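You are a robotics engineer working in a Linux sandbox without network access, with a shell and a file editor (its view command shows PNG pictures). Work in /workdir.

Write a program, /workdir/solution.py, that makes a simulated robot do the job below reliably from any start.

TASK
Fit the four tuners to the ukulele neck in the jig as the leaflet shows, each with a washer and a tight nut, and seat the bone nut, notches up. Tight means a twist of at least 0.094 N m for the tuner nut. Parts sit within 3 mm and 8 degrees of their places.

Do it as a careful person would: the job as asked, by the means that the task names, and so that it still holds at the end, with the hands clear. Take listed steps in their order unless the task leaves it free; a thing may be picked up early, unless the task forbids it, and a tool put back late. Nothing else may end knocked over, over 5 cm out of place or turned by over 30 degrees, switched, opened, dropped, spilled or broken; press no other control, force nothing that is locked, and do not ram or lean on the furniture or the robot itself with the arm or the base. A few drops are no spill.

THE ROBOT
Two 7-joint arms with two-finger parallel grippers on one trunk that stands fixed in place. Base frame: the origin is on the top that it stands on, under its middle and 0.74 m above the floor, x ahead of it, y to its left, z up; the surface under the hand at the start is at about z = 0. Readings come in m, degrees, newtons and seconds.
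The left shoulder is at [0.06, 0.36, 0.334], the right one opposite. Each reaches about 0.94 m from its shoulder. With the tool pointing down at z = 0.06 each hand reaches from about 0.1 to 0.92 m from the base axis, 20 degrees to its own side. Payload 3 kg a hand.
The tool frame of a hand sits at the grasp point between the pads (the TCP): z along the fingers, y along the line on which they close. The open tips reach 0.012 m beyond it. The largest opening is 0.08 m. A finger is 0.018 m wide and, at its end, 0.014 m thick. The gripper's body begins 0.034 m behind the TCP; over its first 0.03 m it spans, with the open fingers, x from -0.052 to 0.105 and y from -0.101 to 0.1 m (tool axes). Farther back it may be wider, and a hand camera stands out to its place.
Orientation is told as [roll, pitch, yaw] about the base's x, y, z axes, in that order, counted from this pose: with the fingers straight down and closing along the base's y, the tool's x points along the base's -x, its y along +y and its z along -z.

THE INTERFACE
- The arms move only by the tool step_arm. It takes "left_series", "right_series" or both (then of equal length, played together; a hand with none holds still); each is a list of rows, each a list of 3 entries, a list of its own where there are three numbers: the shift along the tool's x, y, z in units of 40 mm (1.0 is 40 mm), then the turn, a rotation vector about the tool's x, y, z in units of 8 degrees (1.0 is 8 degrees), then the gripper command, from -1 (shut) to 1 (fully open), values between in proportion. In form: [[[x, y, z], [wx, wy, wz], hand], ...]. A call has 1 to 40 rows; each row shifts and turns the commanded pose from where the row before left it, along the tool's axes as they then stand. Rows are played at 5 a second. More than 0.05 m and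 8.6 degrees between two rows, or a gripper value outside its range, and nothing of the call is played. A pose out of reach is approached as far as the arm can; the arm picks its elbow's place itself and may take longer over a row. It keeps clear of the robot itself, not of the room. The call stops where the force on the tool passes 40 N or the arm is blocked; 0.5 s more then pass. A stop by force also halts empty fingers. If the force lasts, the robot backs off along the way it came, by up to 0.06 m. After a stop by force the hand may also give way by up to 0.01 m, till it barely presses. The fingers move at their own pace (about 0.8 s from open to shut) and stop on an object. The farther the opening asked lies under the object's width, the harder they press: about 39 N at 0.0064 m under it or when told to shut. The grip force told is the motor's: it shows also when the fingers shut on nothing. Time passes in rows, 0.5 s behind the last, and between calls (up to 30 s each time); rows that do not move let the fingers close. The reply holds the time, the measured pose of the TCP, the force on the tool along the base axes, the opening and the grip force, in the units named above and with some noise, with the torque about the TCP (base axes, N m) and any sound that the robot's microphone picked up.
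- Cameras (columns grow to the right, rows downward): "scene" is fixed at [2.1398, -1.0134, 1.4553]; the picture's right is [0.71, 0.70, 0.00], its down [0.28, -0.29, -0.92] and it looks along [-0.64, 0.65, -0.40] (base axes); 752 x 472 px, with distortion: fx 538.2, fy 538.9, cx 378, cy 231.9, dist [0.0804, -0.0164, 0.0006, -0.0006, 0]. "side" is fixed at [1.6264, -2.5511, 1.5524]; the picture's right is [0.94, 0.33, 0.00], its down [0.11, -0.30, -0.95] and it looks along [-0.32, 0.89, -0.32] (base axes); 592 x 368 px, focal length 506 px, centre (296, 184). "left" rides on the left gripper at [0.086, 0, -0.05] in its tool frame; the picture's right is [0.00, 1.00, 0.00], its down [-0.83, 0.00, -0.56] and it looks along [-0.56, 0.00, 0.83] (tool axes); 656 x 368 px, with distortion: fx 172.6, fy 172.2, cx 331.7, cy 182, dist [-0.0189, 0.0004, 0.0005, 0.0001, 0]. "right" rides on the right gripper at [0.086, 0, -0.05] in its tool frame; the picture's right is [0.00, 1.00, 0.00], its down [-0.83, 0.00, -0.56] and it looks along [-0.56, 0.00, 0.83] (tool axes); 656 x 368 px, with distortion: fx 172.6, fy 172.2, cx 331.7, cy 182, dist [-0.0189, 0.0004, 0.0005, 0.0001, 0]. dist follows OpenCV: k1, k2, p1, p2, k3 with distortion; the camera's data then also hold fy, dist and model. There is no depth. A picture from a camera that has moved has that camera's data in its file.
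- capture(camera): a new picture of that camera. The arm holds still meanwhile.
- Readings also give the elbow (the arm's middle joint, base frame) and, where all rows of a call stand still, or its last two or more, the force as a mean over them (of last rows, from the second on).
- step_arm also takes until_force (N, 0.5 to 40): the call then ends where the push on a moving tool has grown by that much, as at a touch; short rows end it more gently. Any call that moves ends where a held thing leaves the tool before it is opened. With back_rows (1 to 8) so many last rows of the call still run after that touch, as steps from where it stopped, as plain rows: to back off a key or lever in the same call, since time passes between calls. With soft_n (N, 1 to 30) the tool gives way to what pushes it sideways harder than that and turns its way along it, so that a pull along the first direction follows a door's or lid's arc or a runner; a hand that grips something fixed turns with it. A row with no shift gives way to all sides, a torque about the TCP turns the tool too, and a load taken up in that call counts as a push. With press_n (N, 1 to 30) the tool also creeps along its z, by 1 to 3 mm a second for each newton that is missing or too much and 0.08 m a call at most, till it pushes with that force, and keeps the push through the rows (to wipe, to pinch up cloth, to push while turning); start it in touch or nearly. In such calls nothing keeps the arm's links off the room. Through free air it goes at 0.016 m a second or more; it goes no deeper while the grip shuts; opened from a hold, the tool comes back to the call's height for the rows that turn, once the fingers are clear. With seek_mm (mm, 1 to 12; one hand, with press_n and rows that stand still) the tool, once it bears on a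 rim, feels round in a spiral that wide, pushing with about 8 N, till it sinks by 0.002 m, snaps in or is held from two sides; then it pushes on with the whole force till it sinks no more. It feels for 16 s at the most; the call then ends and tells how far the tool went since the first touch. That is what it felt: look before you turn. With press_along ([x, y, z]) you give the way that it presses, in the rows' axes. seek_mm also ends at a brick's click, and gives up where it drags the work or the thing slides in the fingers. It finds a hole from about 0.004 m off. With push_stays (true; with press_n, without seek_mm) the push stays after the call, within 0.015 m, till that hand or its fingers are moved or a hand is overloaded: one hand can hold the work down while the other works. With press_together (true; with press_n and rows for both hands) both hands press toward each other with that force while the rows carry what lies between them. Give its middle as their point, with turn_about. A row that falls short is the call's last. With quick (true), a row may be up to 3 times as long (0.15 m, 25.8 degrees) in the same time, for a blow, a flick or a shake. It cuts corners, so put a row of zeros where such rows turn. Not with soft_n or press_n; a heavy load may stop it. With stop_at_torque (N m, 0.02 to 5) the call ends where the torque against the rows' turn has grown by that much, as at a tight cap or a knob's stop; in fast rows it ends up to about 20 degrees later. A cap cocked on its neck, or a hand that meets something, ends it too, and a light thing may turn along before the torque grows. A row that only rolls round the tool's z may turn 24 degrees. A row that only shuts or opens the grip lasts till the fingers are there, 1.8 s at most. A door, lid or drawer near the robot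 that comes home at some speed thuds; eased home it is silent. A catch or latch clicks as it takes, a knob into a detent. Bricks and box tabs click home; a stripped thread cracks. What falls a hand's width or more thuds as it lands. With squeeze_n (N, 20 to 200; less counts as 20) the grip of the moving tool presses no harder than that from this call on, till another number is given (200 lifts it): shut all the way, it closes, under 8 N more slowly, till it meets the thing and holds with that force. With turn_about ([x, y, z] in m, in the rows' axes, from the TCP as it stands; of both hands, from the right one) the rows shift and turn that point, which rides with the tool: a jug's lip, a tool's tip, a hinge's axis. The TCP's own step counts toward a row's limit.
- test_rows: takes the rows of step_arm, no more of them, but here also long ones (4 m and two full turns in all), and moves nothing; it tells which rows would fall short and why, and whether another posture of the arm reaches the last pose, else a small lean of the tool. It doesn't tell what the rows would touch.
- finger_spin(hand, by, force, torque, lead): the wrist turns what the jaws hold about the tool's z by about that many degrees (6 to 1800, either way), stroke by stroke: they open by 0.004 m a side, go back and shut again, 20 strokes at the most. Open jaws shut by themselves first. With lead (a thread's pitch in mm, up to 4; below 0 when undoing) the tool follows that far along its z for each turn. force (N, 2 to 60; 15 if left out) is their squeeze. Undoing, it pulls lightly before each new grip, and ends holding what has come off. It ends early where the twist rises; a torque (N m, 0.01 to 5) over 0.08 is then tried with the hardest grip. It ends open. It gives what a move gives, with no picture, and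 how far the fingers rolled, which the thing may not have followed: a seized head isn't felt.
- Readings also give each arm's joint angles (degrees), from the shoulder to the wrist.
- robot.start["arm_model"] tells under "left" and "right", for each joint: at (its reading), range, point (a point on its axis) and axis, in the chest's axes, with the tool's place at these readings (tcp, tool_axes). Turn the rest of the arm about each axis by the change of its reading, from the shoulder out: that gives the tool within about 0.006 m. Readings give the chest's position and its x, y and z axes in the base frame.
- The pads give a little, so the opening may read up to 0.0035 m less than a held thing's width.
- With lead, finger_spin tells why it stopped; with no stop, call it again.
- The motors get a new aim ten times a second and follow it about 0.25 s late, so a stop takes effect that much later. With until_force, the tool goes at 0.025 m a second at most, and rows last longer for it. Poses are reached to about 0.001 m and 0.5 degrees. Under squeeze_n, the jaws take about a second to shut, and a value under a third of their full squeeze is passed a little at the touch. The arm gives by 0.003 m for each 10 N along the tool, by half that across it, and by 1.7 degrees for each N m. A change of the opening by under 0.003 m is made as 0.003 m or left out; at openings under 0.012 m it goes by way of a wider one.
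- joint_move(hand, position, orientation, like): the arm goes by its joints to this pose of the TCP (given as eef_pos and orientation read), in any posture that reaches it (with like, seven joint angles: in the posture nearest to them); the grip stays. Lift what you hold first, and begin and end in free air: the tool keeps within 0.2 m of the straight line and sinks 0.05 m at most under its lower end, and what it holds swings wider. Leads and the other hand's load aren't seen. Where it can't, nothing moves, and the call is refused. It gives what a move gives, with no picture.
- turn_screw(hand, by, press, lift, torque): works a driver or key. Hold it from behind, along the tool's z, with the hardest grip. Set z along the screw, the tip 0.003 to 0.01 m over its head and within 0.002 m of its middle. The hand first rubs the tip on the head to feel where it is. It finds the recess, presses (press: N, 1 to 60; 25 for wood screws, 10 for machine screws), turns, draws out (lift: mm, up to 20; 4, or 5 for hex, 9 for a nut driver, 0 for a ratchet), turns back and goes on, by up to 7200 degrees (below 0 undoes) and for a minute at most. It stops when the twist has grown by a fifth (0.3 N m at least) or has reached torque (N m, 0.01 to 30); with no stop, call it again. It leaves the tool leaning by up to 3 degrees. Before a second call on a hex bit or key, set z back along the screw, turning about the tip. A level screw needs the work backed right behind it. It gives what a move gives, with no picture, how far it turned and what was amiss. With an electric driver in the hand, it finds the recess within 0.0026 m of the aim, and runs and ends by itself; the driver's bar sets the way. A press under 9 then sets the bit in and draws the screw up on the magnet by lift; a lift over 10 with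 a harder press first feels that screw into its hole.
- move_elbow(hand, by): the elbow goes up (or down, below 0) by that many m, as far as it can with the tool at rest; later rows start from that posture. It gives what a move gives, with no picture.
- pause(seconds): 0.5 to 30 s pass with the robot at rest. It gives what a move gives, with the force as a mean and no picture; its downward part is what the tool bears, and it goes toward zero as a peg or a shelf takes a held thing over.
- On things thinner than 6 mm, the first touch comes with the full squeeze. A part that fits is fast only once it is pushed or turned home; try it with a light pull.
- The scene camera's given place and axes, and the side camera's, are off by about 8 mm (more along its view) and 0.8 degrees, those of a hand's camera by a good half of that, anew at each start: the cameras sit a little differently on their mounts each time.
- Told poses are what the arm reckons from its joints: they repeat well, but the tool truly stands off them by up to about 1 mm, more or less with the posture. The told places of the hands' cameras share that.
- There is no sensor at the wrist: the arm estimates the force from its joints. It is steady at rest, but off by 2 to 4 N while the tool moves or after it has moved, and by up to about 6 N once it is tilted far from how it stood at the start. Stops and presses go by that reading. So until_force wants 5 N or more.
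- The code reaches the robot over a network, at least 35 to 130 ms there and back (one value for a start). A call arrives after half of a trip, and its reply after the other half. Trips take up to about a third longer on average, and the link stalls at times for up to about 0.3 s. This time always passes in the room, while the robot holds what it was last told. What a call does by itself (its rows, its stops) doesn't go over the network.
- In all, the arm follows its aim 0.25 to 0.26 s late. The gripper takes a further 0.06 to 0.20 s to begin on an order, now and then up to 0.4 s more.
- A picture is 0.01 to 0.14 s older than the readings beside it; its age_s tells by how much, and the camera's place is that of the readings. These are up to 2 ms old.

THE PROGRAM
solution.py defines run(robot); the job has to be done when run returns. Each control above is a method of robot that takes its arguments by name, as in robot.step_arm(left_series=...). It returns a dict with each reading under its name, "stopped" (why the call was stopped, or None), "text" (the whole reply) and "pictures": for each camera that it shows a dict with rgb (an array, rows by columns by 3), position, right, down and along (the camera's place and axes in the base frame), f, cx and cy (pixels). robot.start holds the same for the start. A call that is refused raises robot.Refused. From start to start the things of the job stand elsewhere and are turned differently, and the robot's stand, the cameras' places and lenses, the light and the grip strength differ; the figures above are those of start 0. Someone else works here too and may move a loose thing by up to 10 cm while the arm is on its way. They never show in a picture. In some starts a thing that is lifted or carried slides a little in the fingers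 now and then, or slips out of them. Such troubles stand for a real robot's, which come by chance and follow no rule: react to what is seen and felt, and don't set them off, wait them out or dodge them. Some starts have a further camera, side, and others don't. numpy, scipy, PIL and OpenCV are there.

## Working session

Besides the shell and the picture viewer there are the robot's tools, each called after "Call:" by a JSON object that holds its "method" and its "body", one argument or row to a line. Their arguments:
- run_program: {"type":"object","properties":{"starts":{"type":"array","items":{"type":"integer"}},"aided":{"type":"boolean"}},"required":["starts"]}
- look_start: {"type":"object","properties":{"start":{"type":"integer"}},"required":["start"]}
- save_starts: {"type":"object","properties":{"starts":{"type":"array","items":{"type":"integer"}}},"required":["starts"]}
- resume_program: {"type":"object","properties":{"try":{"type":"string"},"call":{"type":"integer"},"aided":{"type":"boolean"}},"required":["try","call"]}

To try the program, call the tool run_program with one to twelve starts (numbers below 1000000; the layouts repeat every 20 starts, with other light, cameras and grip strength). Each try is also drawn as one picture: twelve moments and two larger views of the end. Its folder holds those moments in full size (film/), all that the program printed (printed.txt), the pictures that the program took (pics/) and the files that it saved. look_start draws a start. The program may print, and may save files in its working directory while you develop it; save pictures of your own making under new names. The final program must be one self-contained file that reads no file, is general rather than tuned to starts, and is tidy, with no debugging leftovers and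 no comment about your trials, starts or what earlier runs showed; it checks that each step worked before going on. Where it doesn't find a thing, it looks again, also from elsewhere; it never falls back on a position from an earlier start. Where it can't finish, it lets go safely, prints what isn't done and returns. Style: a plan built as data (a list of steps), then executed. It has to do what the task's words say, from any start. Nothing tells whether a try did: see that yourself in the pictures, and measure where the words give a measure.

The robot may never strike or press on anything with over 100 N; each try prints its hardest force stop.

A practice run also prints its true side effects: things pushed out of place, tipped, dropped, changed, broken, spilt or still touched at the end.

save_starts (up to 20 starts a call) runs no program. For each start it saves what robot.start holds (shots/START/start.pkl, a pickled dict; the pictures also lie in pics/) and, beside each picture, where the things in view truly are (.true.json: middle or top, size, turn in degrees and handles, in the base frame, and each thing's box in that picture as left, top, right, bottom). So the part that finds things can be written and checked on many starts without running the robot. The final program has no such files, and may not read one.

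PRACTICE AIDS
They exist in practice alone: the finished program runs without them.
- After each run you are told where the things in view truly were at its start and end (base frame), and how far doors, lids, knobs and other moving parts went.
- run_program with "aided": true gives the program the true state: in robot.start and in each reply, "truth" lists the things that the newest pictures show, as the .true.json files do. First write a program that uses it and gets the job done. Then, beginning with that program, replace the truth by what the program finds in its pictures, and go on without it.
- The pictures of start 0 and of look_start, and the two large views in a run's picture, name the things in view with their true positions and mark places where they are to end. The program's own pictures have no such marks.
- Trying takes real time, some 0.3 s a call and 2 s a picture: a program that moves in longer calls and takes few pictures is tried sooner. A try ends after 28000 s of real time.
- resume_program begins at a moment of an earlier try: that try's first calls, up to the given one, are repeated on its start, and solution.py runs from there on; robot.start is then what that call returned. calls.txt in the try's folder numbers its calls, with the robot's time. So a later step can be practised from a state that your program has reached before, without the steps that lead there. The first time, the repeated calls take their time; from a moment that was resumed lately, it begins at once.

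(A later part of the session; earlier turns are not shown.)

```bash
cd /workdir && ls && wc -l src/*
```

```text
backup
build.sh
data
dev
dev.sh
pics
runs
shots
solution.py
src
start0
v
   125 src/10_geometry.py
   248 src/20_shapes.py
   267 src/30_vision.py
   281 src/40_find.py
   137 src/50_arm.py
   127 src/60_bench.py
   328 src/70_stock.py
   353 src/80_handling.py
   246 src/90_job.py
  2112 total
```

```bash
cd /workdir && cat src/10_geometry* src/20_shapes* src/30_vision*
```

```text
"""Fit four tuners, washers, nuts and the bone nut to a ukulele neck in its jig.

Lengths are millimetres, angles are degrees and poses are 4x4 matrices in the base
frame. Parts are found by fitting their edges to pictures of the hand cameras.
"""
import itertools
from dataclasses import dataclass
from functools import cached_property, lru_cache

import cv2
import numpy as np
from scipy.spatial.transform import Rotation


class Trouble(Exception):
    """A step did not work."""


class Astray(Trouble):
    """The jig or the neck is not where it was believed to be."""


# ---------------------------------------------------------------- geometry

X, Y, Z = np.eye(3)
FINGERS_DOWN = np.diag([-1.0, 1.0, -1.0, 1.0])


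def shift(x=0.0, y=0.0, z=0.0):
    pose = np.eye(4)
    pose[:3, 3] = x, y, z
    return pose


def turn(axis, degrees=1.0):
    """Rotation by the vector axis * degrees."""
    pose = np.eye(4)
    pose[:3, :3] = cv2.Rodrigues(np.radians(np.asarray(axis, float) * degrees))[0]
    return pose


def turn_vector(pose):
    return Rotation.from_matrix(pose[:3, :3]).as_rotvec(degrees=True)


def inverse(pose):
    return np.linalg.inv(pose)


def apply(pose, points):
    return np.asarray(points, float) @ pose[:3, :3].T + pose[:3, 3]


def about(point, motion):
    """The motion, carried out about a point instead of the origin."""
    return shift(*point) @ motion @ shift(*-np.asarray(point, float))


def blend(start, end, share):
    pose = start @ turn(turn_vector(inverse(start) @ end), share)
    pose[:3, 3] = start[:3, 3] + share * (end[:3, 3] - start[:3, 3])
    return pose


def gap(first, second):
    """Distance and angle between two poses."""
    between = inverse(first) @ second
    return np.linalg.norm(between[:3, 3]), np.linalg.norm(turn_vector(between))


def unit(vectors):
    vectors = np.asarray(vectors, float)
    return vectors / (np.linalg.norm(vectors, axis=-1, keepdims=True) + 1e-12)


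def onto(first, second):
    """The least turn that takes one unit vector to another."""
    axis = np.cross(first, second)
    return turn(unit(axis), np.degrees(np.arctan2(np.linalg.norm(axis), first @ second)))


def wrap(degrees):
    return (degrees + 180) % 360 - 180


def bearing(vector):
    return np.degrees(np.arctan2(vector[1], vector[0]))


def level(degrees):
    """The horizontal unit vector with this bearing."""
    return turn(Z, degrees)[:3, 0]


def tilt(pose):
    """Angle between the pose's z and the vertical."""
    return np.degrees(np.arccos(np.clip(pose[2, 2], -1, 1)))


def tool_down(point, yaw):
    """Tool pose with the fingers straight down; the camera trails behind the yaw."""
    return shift(*point) @ turn(Z, yaw) @ FINGERS_DOWN


def tool_yaw(pose):
    return bearing(pose[:3, 1]) - 90


def raised(pose, height):
    return shift(0, 0, height) @ pose


def levelled(pose):
    """The pose, set upright on the bench."""
    return shift(*pose[:2, 3]) @ turn(Z, bearing(pose[:3, 0]))


def between(poses, stride, swing):
    """Poses along the straight lines from the first pose through the others."""
    for start, end in zip(poses, poses[1:]):
        distance, angle = gap(start, end)
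        count = int(max(1, np.ceil(distance / stride), np.ceil(angle / swing)))
        yield from (blend(start, end, (i + 1) / count) for i in range(count))


# ---------------------------------------------------------------- shapes

class Solid:
    """A convex body between two outlines with equally many corners."""

    def __init__(self, bottom, top, smooth=False, rims=(1.0, 1.0), sides=1.0):
        bottom, top = np.asarray(bottom, float), np.asarray(top, float)
        count = len(bottom)
        self.corners = np.vstack([bottom, top])
        walls = np.cross(np.roll(bottom, -1, 0) - bottom, top - bottom)
        caps = [np.cross(rim[1] - rim[0], rim[2] - rim[1]) for rim in (bottom, top)]
        normals = unit(np.vstack([walls, caps]))
        anchors = np.vstack([bottom, bottom[:1], top[:1]])
        outward = np.sign(((anchors - self.corners.mean(0)) * normals).sum(1))
        self.normals = normals * outward[:, None]
        self.offsets = (anchors * self.normals).sum(1)
        self.edges = []  # start, end, the two faces' normals, outline only, weight
        for i in range(count):
            wall, before = self.normals[i], self.normals[i - 1]
            self.edges.append((bottom[i], top[i], wall, before, smooth, sides))
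            for rim, cap, weight in zip((bottom, top), self.normals[count:], rims):
                self.edges.append((rim[i], rim[(i + 1) % count], wall, cap, False, weight))


def ring(radius, z, count=20, x=0.0, y=0.0):
    angles = np.arange(count) * 2 * np.pi / count
    return np.c_[x + radius * np.cos(angles), y + radius * np.sin(angles), np.full(count, z)]


def outline(corners, z):
    return np.c_[corners, np.full(len(corners), z)]


def rectangle(xs, ys):
    return [(xs[0], ys[0]), (xs[1], ys[0]), (xs[1], ys[1]), (xs[0], ys[1])]


def mirrored(half):
    """A closed outline from its half at positive x."""
    return list(half) + [(-x, y) for x, y in half[::-1] if x]


def prism(corners, zs, **options):
    return Solid(outline(corners, zs[0]), outline(corners, zs[1]), **options)


def box(xs, ys, zs, **options):
    return prism(rectangle(xs, ys), zs, **options)


def cone(radii, zs, frame=np.eye(4), **options):
    ends = [apply(frame, ring(radius, z)) for radius, z in zip(radii, zs)]
    return Solid(*ends, smooth=True, **options)


def marks(points, facing=Z, closed=True, weight=1.0):
    """Edges drawn on a face."""
    points = np.asarray(points, float)
    pairs = zip(points, np.roll(points, -1, 0)) if closed else zip(points, points[1:])
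    return [(start, end, facing, facing, False, weight) for start, end in pairs]


class Shape:
    """Solids and marks, sampled along their edges."""

    def __init__(self, solids, drawn=(), spacing=1.5):
        self.solids = solids
        self.corners = np.vstack([solid.corners for solid in solids])
        self.centre = (self.corners.min(0) + self.corners.max(0)) / 2
        self.half = self.corners.max(0) - self.centre
        self.normals = np.vstack([solid.normals for solid in solids])
        self.offsets = np.concatenate([solid.offsets for solid in solids])
        self.first_face = np.cumsum([0] + [len(solid.offsets) for solid in solids[:-1]])
        samples = []
        for start, end, *rest in [edge for solid in solids for edge in solid.edges] + list(drawn):
            count = max(1, round(np.linalg.norm(end - start) / spacing))
            samples += [(start + (end - start) * (i + 0.5) / count, unit(end - start), *rest)
                        for i in range(count)]
        columns = [np.array(column) for column in zip(*samples)]
        self.skeleton = np.vstack([columns[0], self.corners])
        (self.points, self.tangents, self.face_a, self.face_b, self.outline_only,
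         self.weights) = (column[columns[-1] > 0] for column in columns)

    def distance(self, points):
        """Distance of points from the body, below zero inside it."""
        heights = points @ self.normals.T - self.offsets
        return np.maximum.reduceat(heights, self.first_face, axis=1).min(1)

    def hides(self, points, eye, margin):
        """Whether the body, grown by a margin, stands between the eye and each point."""
        heights = points @ self.normals.T - self.offsets - margin
        rates = (eye - points) @ self.normals.T
        crossing = -heights / np.where(np.abs(rates) < 1e-9, 1e-9, rates)
        enter = np.maximum.reduceat(np.where(rates < 0, crossing, 0), self.first_face, axis=1)
        leave = np.minimum.reduceat(np.where(rates < 0, 1, crossing), self.first_face, axis=1)
        return (np.maximum(enter, 0) < np.minimum(leave, 1)).any(1)

    def in_sight(self, eye):
        """Which edge samples show from an eye in the shape's frame."""
        sight = eye - self.points
        front_a, front_b = (sight * self.face_a).sum(1) > 0, (sight * self.face_b).sum(1) > 0
        seen = np.flatnonzero(np.where(self.outline_only, front_a ^ front_b, front_a | front_b))
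        return seen[~self.hides(self.points[seen], eye, -0.4)]


class Thing:
    """A shape at the pose where it is believed to be."""

    def __init__(self, shape, pose, kind=None, score=0.0):
        self.shape, self.kind = shape, kind
        self.score = score  # how well it matched the pictures
        self.seat = None  # its pose in the jig's frame, once it is fitted
        self.snags = 0  # how often handling it has failed
        self.put(pose)

    def put(self, pose):
        corners = apply(pose, self.shape.corners)
        self.pose, self.low, self.high = pose, corners.min(0), corners.max(0)

    @property
    def centre(self):
        return apply(self.pose, self.shape.centre)

    def clearance(self, other, enough=12.0):
        """The gap to another thing, below zero where they overlap."""
        least = max((self.low - other.high).max(), (other.low - self.high).max())
        if least > enough:
            return least
        least, between_them = enough, inverse(other.pose) @ self.pose
        for body, points in ((other.shape, apply(between_them, self.shape.skeleton)),
                             (self.shape, apply(inverse(between_them), other.shape.skeleton))):
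            near = (np.abs(points - body.centre) < body.half + enough).all(1)
            if near.any():
                least = min(least, body.distance(points[near]).min())
        return least


# ---------------------------------------------------------------- the parts
# The jig's frame lies on the bench under its middle, with the neck's head towards -y.
# The neck's frame is the jig's when it is seated; the others' z is up when they are fitted.

MAT_TOP, PLATE_TOP, BLOCK_TOP, POCKET_FLOOR = 10.0, 22.0, 56.0, 48.0
HEAD_BOTTOM, HEAD_TOP, SLOT_FLOOR, FRETBOARD_TOP = 60.0, 72.0, 73.0, 79.0
POSTS = [(19.0, -173.0), (19.0, -127.0), (-19.0, -173.0), (-19.0, -127.0)]
PEGS = [(0.0, 258.0), (0.0, 304.0), (-46.0, 258.0), (-46.0, 304.0)]
PEG_SHOULDER, REST_TOP = 18.0, 48.0
REST_MIDDLE = (165.0, -150.0, REST_TOP)
SLOT_Y = -88.0
NECK_AXIS = np.array([0.0, 0.0, 70.0])
BUSH_TOP, POST_TOP = 32.0, 43.0
WASHER_HEIGHT, NUT_HEIGHT, BONE_HEIGHT = 1.6, 6.5, 10.0
FINGERTIP = 12.4
UNSEEN = dict(rims=(0, 0), sides=0)  # for solids whose edges are not looked for


def tuner_shape(side, spacing=1.5):
    """A tuner with its shaft along x, offset to the left (side 1) or right (side -1)."""
    knob = [(23, -6.5), (25, -9), (33, -9), (36.6, -5.5), (36.6, 5.5), (33, 9), (25, 9), (23, 6.5)]
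    return Shape([
        box((-9.6, 9.6), (-9.6, 9.6), (0, 11.3), rims=(0.4, 1), sides=0.5),
        cone((3.85, 3.85), (11.3, BUSH_TOP), rims=(0, 0)),
        cone((3, 2.2), (BUSH_TOP, 37.3), rims=(0, 0)),
        cone((2.2, 3), (37.3, 42.2), rims=(0, 1)),
        cone((2.1, 2.1), (9.6, 23), shift(0, 5 * side, 6) @ turn(Y, 90), rims=(0, 0)),
        prism(np.add(knob, (0, 5 * side)), (3.2, 8.8), smooth=True)], spacing=spacing)


def jig_shape():
    drawn = []
    for x, y in POSTS:
        out = np.sign(x)
        rim = [(15.5, 1.5), (10.3, 1.5), (10.3, -10.3), (-10.3, -10.3), (-10.3, 10.3), (10.3, 10.3)]
        drawn += marks([(x + out * u, y + v, BLOCK_TOP) for u, v in rim], closed=False, weight=2)
    solids = [box((-60, 60), (-210, 210), (MAT_TOP, PLATE_TOP), rims=(0, 0.2), sides=0),
              box((-34.5, 34.5), (-198, -102), (PLATE_TOP, BLOCK_TOP), rims=(0, 0.7), sides=0)]
    solids += [box(xs, (144, 184), (PLATE_TOP, 32), rims=(0, 0), sides=0)
               for xs in ((27, 37), (-37, -27))]
    return Shape(solids, drawn, spacing=2.5)


def neck_shapes():
    """The head by itself, and the whole neck."""
    def back(y, half_width):
        angles = np.linspace(0, np.pi, 7)
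        return np.c_[half_width * np.cos(angles), np.full(7, y), 73 - 13.5 * np.sin(angles)]

    half = [(22.5, -206.5), (32.8, -196), (32.8, -110), (18, -94)]
    head = prism(mirrored(half), (HEAD_BOTTOM, HEAD_TOP), rims=(0.3, 0), sides=0)
    drawn = marks(outline(half[::-1] + [(0, -201)] + [(-x, y) for x, y in half], HEAD_TOP), closed=False)
    for x, y in POSTS:
        drawn += marks(ring(4.25, HEAD_TOP, 16, x, y), weight=2) + marks(ring(4.25, HEAD_BOTTOM, 16, x, y), -Z, weight=2)
    frets = -85 + 432 * (1 - 2 ** (-np.arange(16) / 12))
    dots = [edge for fret in (5, 7, 10, 12, 15)
            for edge in marks(ring(2.6, FRETBOARD_TOP, 8, 0, frets[fret - 1:fret + 1].mean()))]
    heel = ring(1, 0, 12)[:, :2] * (24, 18) + (0, 164)
    return Shape([head], drawn, spacing=2.5), Shape([
        head, box((-18, 18), (-94, -91), (HEAD_BOTTOM, 76), rims=(0, 1), sides=0),
        prism(mirrored([(17.8, -85), (23.5, 210.5)]), (73, FRETBOARD_TOP), rims=(0.1, 0.6), sides=0),
        Solid(back(-94, 17.8), back(186, 23), smooth=True, rims=(0, 0), sides=0.3),
        prism(heel, (PLATE_TOP, 70), smooth=True, rims=(0.4, 0), sides=0.4)], drawn + dots, spacing=2.5)


def ring_part(solid, hole, height):
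    return Shape([solid], marks(ring(hole, height)) + marks(ring(hole, 0), -Z), spacing=1.2)


def bone_shape():
    notches = []
    for y in (-13.9, -13.1, -4.9, -4.1, 4.1, 4.9, 13.1, 13.9):
        notches += marks([(-2, y, BONE_HEIGHT), (2, y, BONE_HEIGHT)], closed=False, weight=0.5)
    return Shape([box((-2.5, 2.5), (-18, 18), (0, BONE_HEIGHT))], notches, spacing=1.2)


def mat_shape():
    """The mat with its pegs and the neck's rest; its frame is that of an unmoved jig."""
    solids = [box((-90, 230), (-360, 360), (0, MAT_TOP), **UNSEEN),
              box((140, 190), (-175, -125), (MAT_TOP, REST_TOP), rims=(0, 0.3), sides=0)]
    solids += [prism(ring(5.5, 0, 8, x, y)[:, :2], (MAT_TOP, PEG_SHOULDER), **UNSEEN) for x, y in PEGS]
    return Shape(solids, marks(outline(rectangle((-86.4, 226), (-357.5, 357.5)), MAT_TOP)), spacing=5)


@lru_cache
def finger_shape(opening):
    """The fingers at this opening, in the tool's frame."""
    solids = []
    for side in (-1, 1):
        def section(inner, outer, half, z):
            return outline(rectangle((-half, half), side * (opening / 2 + np.array([inner, outer]))), z)
        solids += [Solid(section(0, 14, 9, FINGERTIP), section(0, 14, 9, -6)),
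                   Solid(section(7, 15, 10, -6), section(11, 26, 12, -21)),
                   Solid(section(11, 26, 12, -21), section(11, 26, 12, -36))]
    return Shape(solids, spacing=3)


HAND = Shape([box((-34, 34), (-104, 104), (-125, -32)), box((-55, 109), (-22, 22), (-100, -39)),
              prism(ring(60, 0, 8)[:, :2], (-290, -125))], spacing=6)
FOREARM = Shape([prism(ring(80, 0, 8)[:, :2], (-60, 250))], spacing=15)
LEAFLET = Shape([Solid(outline(rectangle((-92.5, 92.5), (-210, 210)), 0),
                       outline(rectangle((-3, 3), (-210, 210)), 265))], spacing=8)
MAT = mat_shape()
TUNERS = {side: tuner_shape(side) for side in (1, -1)}
JIG = jig_shape()
HEAD, NECK = neck_shapes()
WASHER = ring_part(cone((8.5, 8.5), (0, WASHER_HEIGHT), rims=(0.3, 1), sides=0), 4.15, WASHER_HEIGHT)
NUT = ring_part(Solid(ring(7.6, 0, 6), ring(7.6, NUT_HEIGHT, 6), sides=0.4), 3.9, NUT_HEIGHT)
BONE = bone_shape()


# ---------------------------------------------------------------- pictures and edge fitting

class View:
    """A picture of a hand camera."""

    def __init__(self, picture, arm):
        self.rgb = picture["rgb"]
        self.arm, self.tool = arm, arm.pose
        self.fingers = finger_shape(round(arm.opening))
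        self.focal = np.array([picture["f"], picture.get("fy", picture["f"])])
        self.middle = np.array([picture["cx"], picture["cy"]])
        self.lens = np.array(picture.get("dist", np.zeros(5)), float)

    @property
    def camera(self):
        return self.tool @ self.arm.mount

    @property
    def eye(self):
        return self.camera[:3, 3]

    @cached_property
    def shades(self):
        """Logarithmic colours, in which an edge is as strong in shadow as in light."""
        return np.log(self.rgb.astype(np.float32) + 25)

    @cached_property
    def directions(self):
        """Edge direction as a doubled-angle vector whose length saturates with contrast."""
        smooth = cv2.GaussianBlur(self.shades, (0, 0), 0.6)
        du, dv = (cv2.Sobel(smooth, -1, *order, scale=1 / 8) for order in ((1, 0), (0, 1)))
        field = np.dstack([(du * du - dv * dv).sum(2), 2 * (du * dv).sum(2)])
        return field / ((du * du + dv * dv).sum(2, keepdims=True) + 0.07 ** 2)

    @cached_property
    def open_pixels(self):
        """Where the picture shows something else than the hand itself."""
        mask = np.zeros(self.rgb.shape[:2], np.uint8)
        mask[2:int(self.middle[1] + 0.78 * self.focal[1]), 2:-2] = 1
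        for solid in self.fingers.solids:
            corners = self.project(apply(self.tool, solid.corners))
            cv2.fillConvexPoly(mask, cv2.convexHull(corners.round().astype(np.int32)), 0)
        return cv2.erode(mask, np.ones((3, 3))).astype(np.float32)

    def project(self, points):
        return self.pixels(apply(inverse(self.camera), points))

    def pixels(self, local):
        depth = np.maximum(local[..., 2], 1.0)
        u, v = local[..., 0] / depth, local[..., 1] / depth
        k1, k2, p1, p2, k3 = self.lens.tolist()
        r2 = np.minimum(u * u + v * v, 9)
        radial = 1 + r2 * (k1 + r2 * (k2 + r2 * k3))
        return self.middle + self.focal * np.stack([u * radial + 2 * p1 * u * v + p2 * (r2 + 2 * u * u),
                                                    v * radial + p1 * (r2 + 2 * v * v) + 2 * p2 * u * v], -1)

    def slopes(self, points):
        """Pixels moved per millimetre along each base axis."""
        here = self.project(points)
        return np.stack([(self.project(points + 0.1 * axis) - here) * 10 for axis in np.eye(3)], -1)

    def sample(self, image, pixels):
        pixels = pixels.astype(np.float32)
        return cv2.remap(image, pixels[..., 0], pixels[..., 1], cv2.INTER_LINEAR,
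                         borderMode=cv2.BORDER_REPLICATE)

    def pick(self, image, pixels):
        columns, rows = (np.clip(pixels[..., i] + 0.5, 0, image.shape[1 - i] - 1).astype(int) for i in (0, 1))
        return image[rows, columns]

    def shows(self, points, hidden_by=()):
        """Whether points lie in the picture and are covered by neither the hand nor other things."""
        pixels = self.project(points)
        local, eye = apply(inverse(self.tool), points), apply(inverse(self.tool), self.eye)
        seen = ((pixels > 3) & (pixels < np.array(self.rgb.shape[1::-1]) - 4)).all(1)
        seen &= local[:, 2] - eye[2] > 0.26 * np.abs(eye[0] - local[:, 0])
        seen &= ~self.fingers.hides(local, eye, 0.5)
        for thing in hidden_by:
            frame = inverse(thing.pose)
            seen &= ~thing.shape.hides(apply(frame, points), apply(frame, self.eye), -0.3)
        return seen

    def edges(self, shape, pose, hidden_by=()):
        """The shape's visible edge samples: points, pixels, normals, slopes across, weights."""
        seen = shape.in_sight(apply(inverse(pose), self.eye))
        seen = seen[self.shows(apply(pose, shape.points[seen]), hidden_by)]
        points = apply(pose, shape.points[seen])
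        slopes = self.slopes(points)
        along = np.einsum("nij,nj->ni", slopes, shape.tangents[seen] @ pose[:3, :3].T)
        normals = unit(along[:, ::-1] * (-1, 1))
        weights = shape.weights[seen] * np.minimum(1, np.linalg.norm(along, axis=1))
        return points, self.project(points), normals, np.einsum("ni,nij->nj", normals, slopes), weights

    def nearest_edges(self, pixels, normals, reach):
        """Offset along each normal to the likeliest edge, and how distinct that edge is."""
        if not len(pixels):
            return np.zeros(0), np.zeros(0)
        half = int(5 * max(1, reach)) + 1
        steps = np.arange(-half, half + 1) / 2
        lines = pixels[:, None] + steps[:, None] * normals[:, None]
        along = normals[:, None, ::-1] * (-1, 1)
        profile = sum(self.sample(self.shades, lines + k * along) for k in (-1, 0, 1)) / 3
        contrast, steps = np.linalg.norm(profile[:, 2:] - profile[:, :-2], axis=2), steps[1:-1]
        rows = np.arange(len(pixels))
        best = (contrast * np.exp(-0.5 * (steps / (1.5 * reach)) ** 2)).argmax(1)
        for _ in range(2):
            around = np.clip(best[:, None] + (-1, 0, 1), 0, len(steps) - 1)
            best = around[rows, contrast[rows[:, None], around].argmax(1)]
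        peak = contrast[rows, best]
        crest = np.maximum(contrast - 0.5 * peak[:, None], 0) * (np.abs(steps - steps[best, None]) <= 1.5)
        return crest @ steps / (crest.sum(1) + 1e-9), peak ** 2 / (peak ** 2 + 0.08 ** 2)


def doubled(normals):
    u, v = normals[..., 0], normals[..., 1]
    return np.stack([u * u - v * v, 2 * u * v], -1)


def support(shape, pose, views, hidden_by=(), across=None):
    """How much of the shape's edges (or of those across a level way) the pictures show, and how much they should."""
    total, weight = 0.0, 3.0 if across is None else 1.0
    for view in views:
        _, pixels, normals, slopes, weights = view.edges(shape, pose, hidden_by)
        if across is not None:
            weights = weights * (unit(slopes * (1, 1, 0)) @ across) ** 8
        if len(pixels):
            found = view.sample(view.directions, pixels[None])[0]
            total += (found * doubled(normals)).sum(1) @ weights
            weight += weights.sum()
    return total, weight


def match(shape, pose, views, hidden_by=()):
    """How well the pictures show the shape at this pose, from about 0 to 1."""
    return np.divide(*support(shape, pose, views, hidden_by))


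def weakest_match(shape, pose, views, hidden_by):
    """The match of the edges that run the worst shown way; a mere straight edge scores nothing."""
    return min(np.divide(*support(shape, pose, views, hidden_by, level(way))) for way in range(0, 180, 30))


def evidence(shape, pose, views, hidden_by=()):
    """A score to choose between shapes or poses that show different amounts of edge."""
    return np.dot(support(shape, pose, views, hidden_by), (1, -0.25))


def robust_step(rows, offsets, weights, reach, slack, so_far):
    """Least squares that discounts stray edges and keeps within the slack of the first guess."""
    rows, step = rows * slack, np.zeros(len(slack))
    prior = so_far / np.maximum(slack, 1e-9)
    for _ in range(5):
        trust = 4 * weights / (1 + ((offsets - rows @ step) / (0.7 * reach)) ** 2) ** 2
        step = np.linalg.solve(rows.T @ (trust[:, None] * rows) + np.eye(len(slack)),
                               rows.T @ (trust * offsets) - prior)
    return step * slack


def motion_rows(frame, points, slopes):
    """Pixels moved by shifts along and turns about a frame's axes."""
    local = slopes @ frame[:3, :3]
    return np.c_[local, np.radians(np.cross(apply(inverse(frame), points), local))]


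def small_motion(step):
    return shift(*step[:3]) @ turn(step[3:])


COARSE, FINE = (4, 3, 2, 1.5, 1, 1, 0.7, 0.7), (1.5, 1, 1, 0.7, 0.7)
FREE, FLAT = (2, 2, 2, 5, 5, 5), (2, 2, 0, 0, 0, 5)


def fit(shape, pose, views, slack=FREE, reaches=FINE, hidden_by=(), frame=None):
    """Refine a pose; slack is its doubt along and about a frame, by default upright at its centre."""
    slack, so_far = np.array(slack, float), np.zeros(6)
    frame = inverse(pose) @ (shift(*apply(pose, shape.centre)) if frame is None else frame)
    for reach in reaches:
        terms = []
        for view in views:
            points, pixels, normals, slopes, weights = view.edges(shape, pose, hidden_by)
            offsets, distinct = view.nearest_edges(pixels, normals, reach)
            terms.append((motion_rows(pose @ frame, points, slopes), offsets, weights * distinct))
        step = robust_step(*map(np.concatenate, zip(*terms)), reach, slack, so_far)
        pose, so_far = pose @ frame @ small_motion(step) @ inverse(frame), so_far + step
    return pose


def fit_mount(arm, shape, pose, views, reaches, hidden_by=()):
    """Refine the camera's place on the hand together with a shape's place on the bench."""
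    slack, so_far = np.array([5, 5, 8, 0.6, 0.6, 0.6, 8, 8, 0, 0, 0, 2]), np.zeros(12)
    for reach in reaches:
        terms = []
        for view in views:
            points, pixels, normals, slopes, weights = view.edges(shape, pose, hidden_by)
            offsets, distinct = view.nearest_edges(pixels, normals, reach)
            rows = np.c_[-motion_rows(view.camera, points, slopes), motion_rows(pose, points, slopes)]
            terms.append((rows, offsets, weights * distinct))
        step = robust_step(*map(np.concatenate, zip(*terms)), reach, slack, so_far)
        arm.mount = arm.mount @ small_motion(step[:6])
        pose, so_far = pose @ small_motion(step[6:]), so_far + step
    return pose


def rough_match(shape, poses, views, blur, thin):
    """The match of many poses at once, on blurred edges and with every thin-th sample."""
    chosen = np.random.default_rng(0).permutation(len(shape.points))[::thin]
    points, tangents, weights = shape.points[chosen], shape.tangents[chosen], shape.weights[chosen]
    total, weight = np.zeros(len(poses)), np.full(len(poses), 3.0)
    for view in views:
        field = cv2.GaussianBlur(view.directions * view.open_pixels[..., None], (0, 0), blur)
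        for part in np.array_split(np.arange(len(poses)), len(poses) * len(chosen) // 300000 + 1):
            local = (inverse(view.camera) @ poses[part])[:, :3].astype(np.float32)
            eyes = -np.einsum("nji,nj->ni", local[..., :3], local[..., 3])
            front_a, front_b = (eyes @ face[chosen].T > (points * face[chosen]).sum(1)
                                for face in (shape.face_a, shape.face_b))
            pose, sample = np.nonzero(np.where(shape.outline_only[chosen], front_a ^ front_b, front_a | front_b))
            place = (local @ np.c_[points, np.ones(len(points))].T.astype(np.float32))[pose, :, sample]
            way = (local[..., :3] @ tangents.T.astype(np.float32))[pose, :, sample]
            along = way[:, :2] - place[:, :2] * way[:, 2:] / np.maximum(place[:, 2:], 1)
            length = np.linalg.norm(along, axis=1) + 1e-9
            pixels = view.pixels(place)
            counts = weights[sample] * np.minimum(length, 1) * view.pick(view.open_pixels, pixels)
            agree = -(view.pick(field, pixels) * doubled(along / length[:, None])).sum(1)
            total[part] += np.bincount(pose, agree * counts, len(part))
            weight[part] += np.bincount(pose, counts, len(part))
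    return total / np.maximum(weight, 0.6 * weight.max())


def search(shape, poses, views, blur=1.5, thin=3, count=1, apart=6.0):
    """The best matching of many poses, each unlike the better ones."""
    found, scores = [], rough_match(shape, poses, views, blur, thin)
    order = np.argsort(-scores)[:3000]
    tips = np.einsum("nij,kj->nki", poses[order, :3, :3], shape.centre + np.diag(shape.half)) + poses[order, None, :3, 3]
    while len(order) and len(found) < count:
        found.append(poses[order[0]])
        unlike = np.linalg.norm(tips - tips[0], axis=2).max(1) > apart
        order, tips = order[unlike], tips[unlike]
    return found


def scattered(poses, centre, count, shifts, swing):
    """The poses and random neighbours of them, shifted along and turned about their own axes."""
    chance = np.random.default_rng(count)
    poses = np.repeat(poses, count, 0)
    motions = np.tile(np.eye(4), (len(poses), 1, 1))
    motions[:, :3, :3] = Rotation.from_rotvec(chance.normal(0, swing, (len(poses), 3)), degrees=True).as_matrix()
    motions[:, :3, 3] = centre - motions[:, :3, :3] @ centre + chance.normal(0, shifts, (len(poses), 3))
    motions[::count] = np.eye(4)
    return poses @ motions


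def steps(reach, step):
    return np.arange(-(reach // step), reach // step + 1) * step


def grid(xs, ys, zs=(0,)):
    return np.stack(np.meshgrid(xs, ys, zs, indexing="ij"), -1)


def spread(turns, places, anchor=(0, 0, 0)):
    """Every turn combined with every place of the anchor."""
    places = np.reshape(places, (-1, 3))
    poses = np.repeat(np.asarray(turns) @ shift(*-np.asarray(anchor, float)), len(places), 0)
    poses[:, :3, 3] += np.tile(places, (len(turns), 1))
    return poses
```

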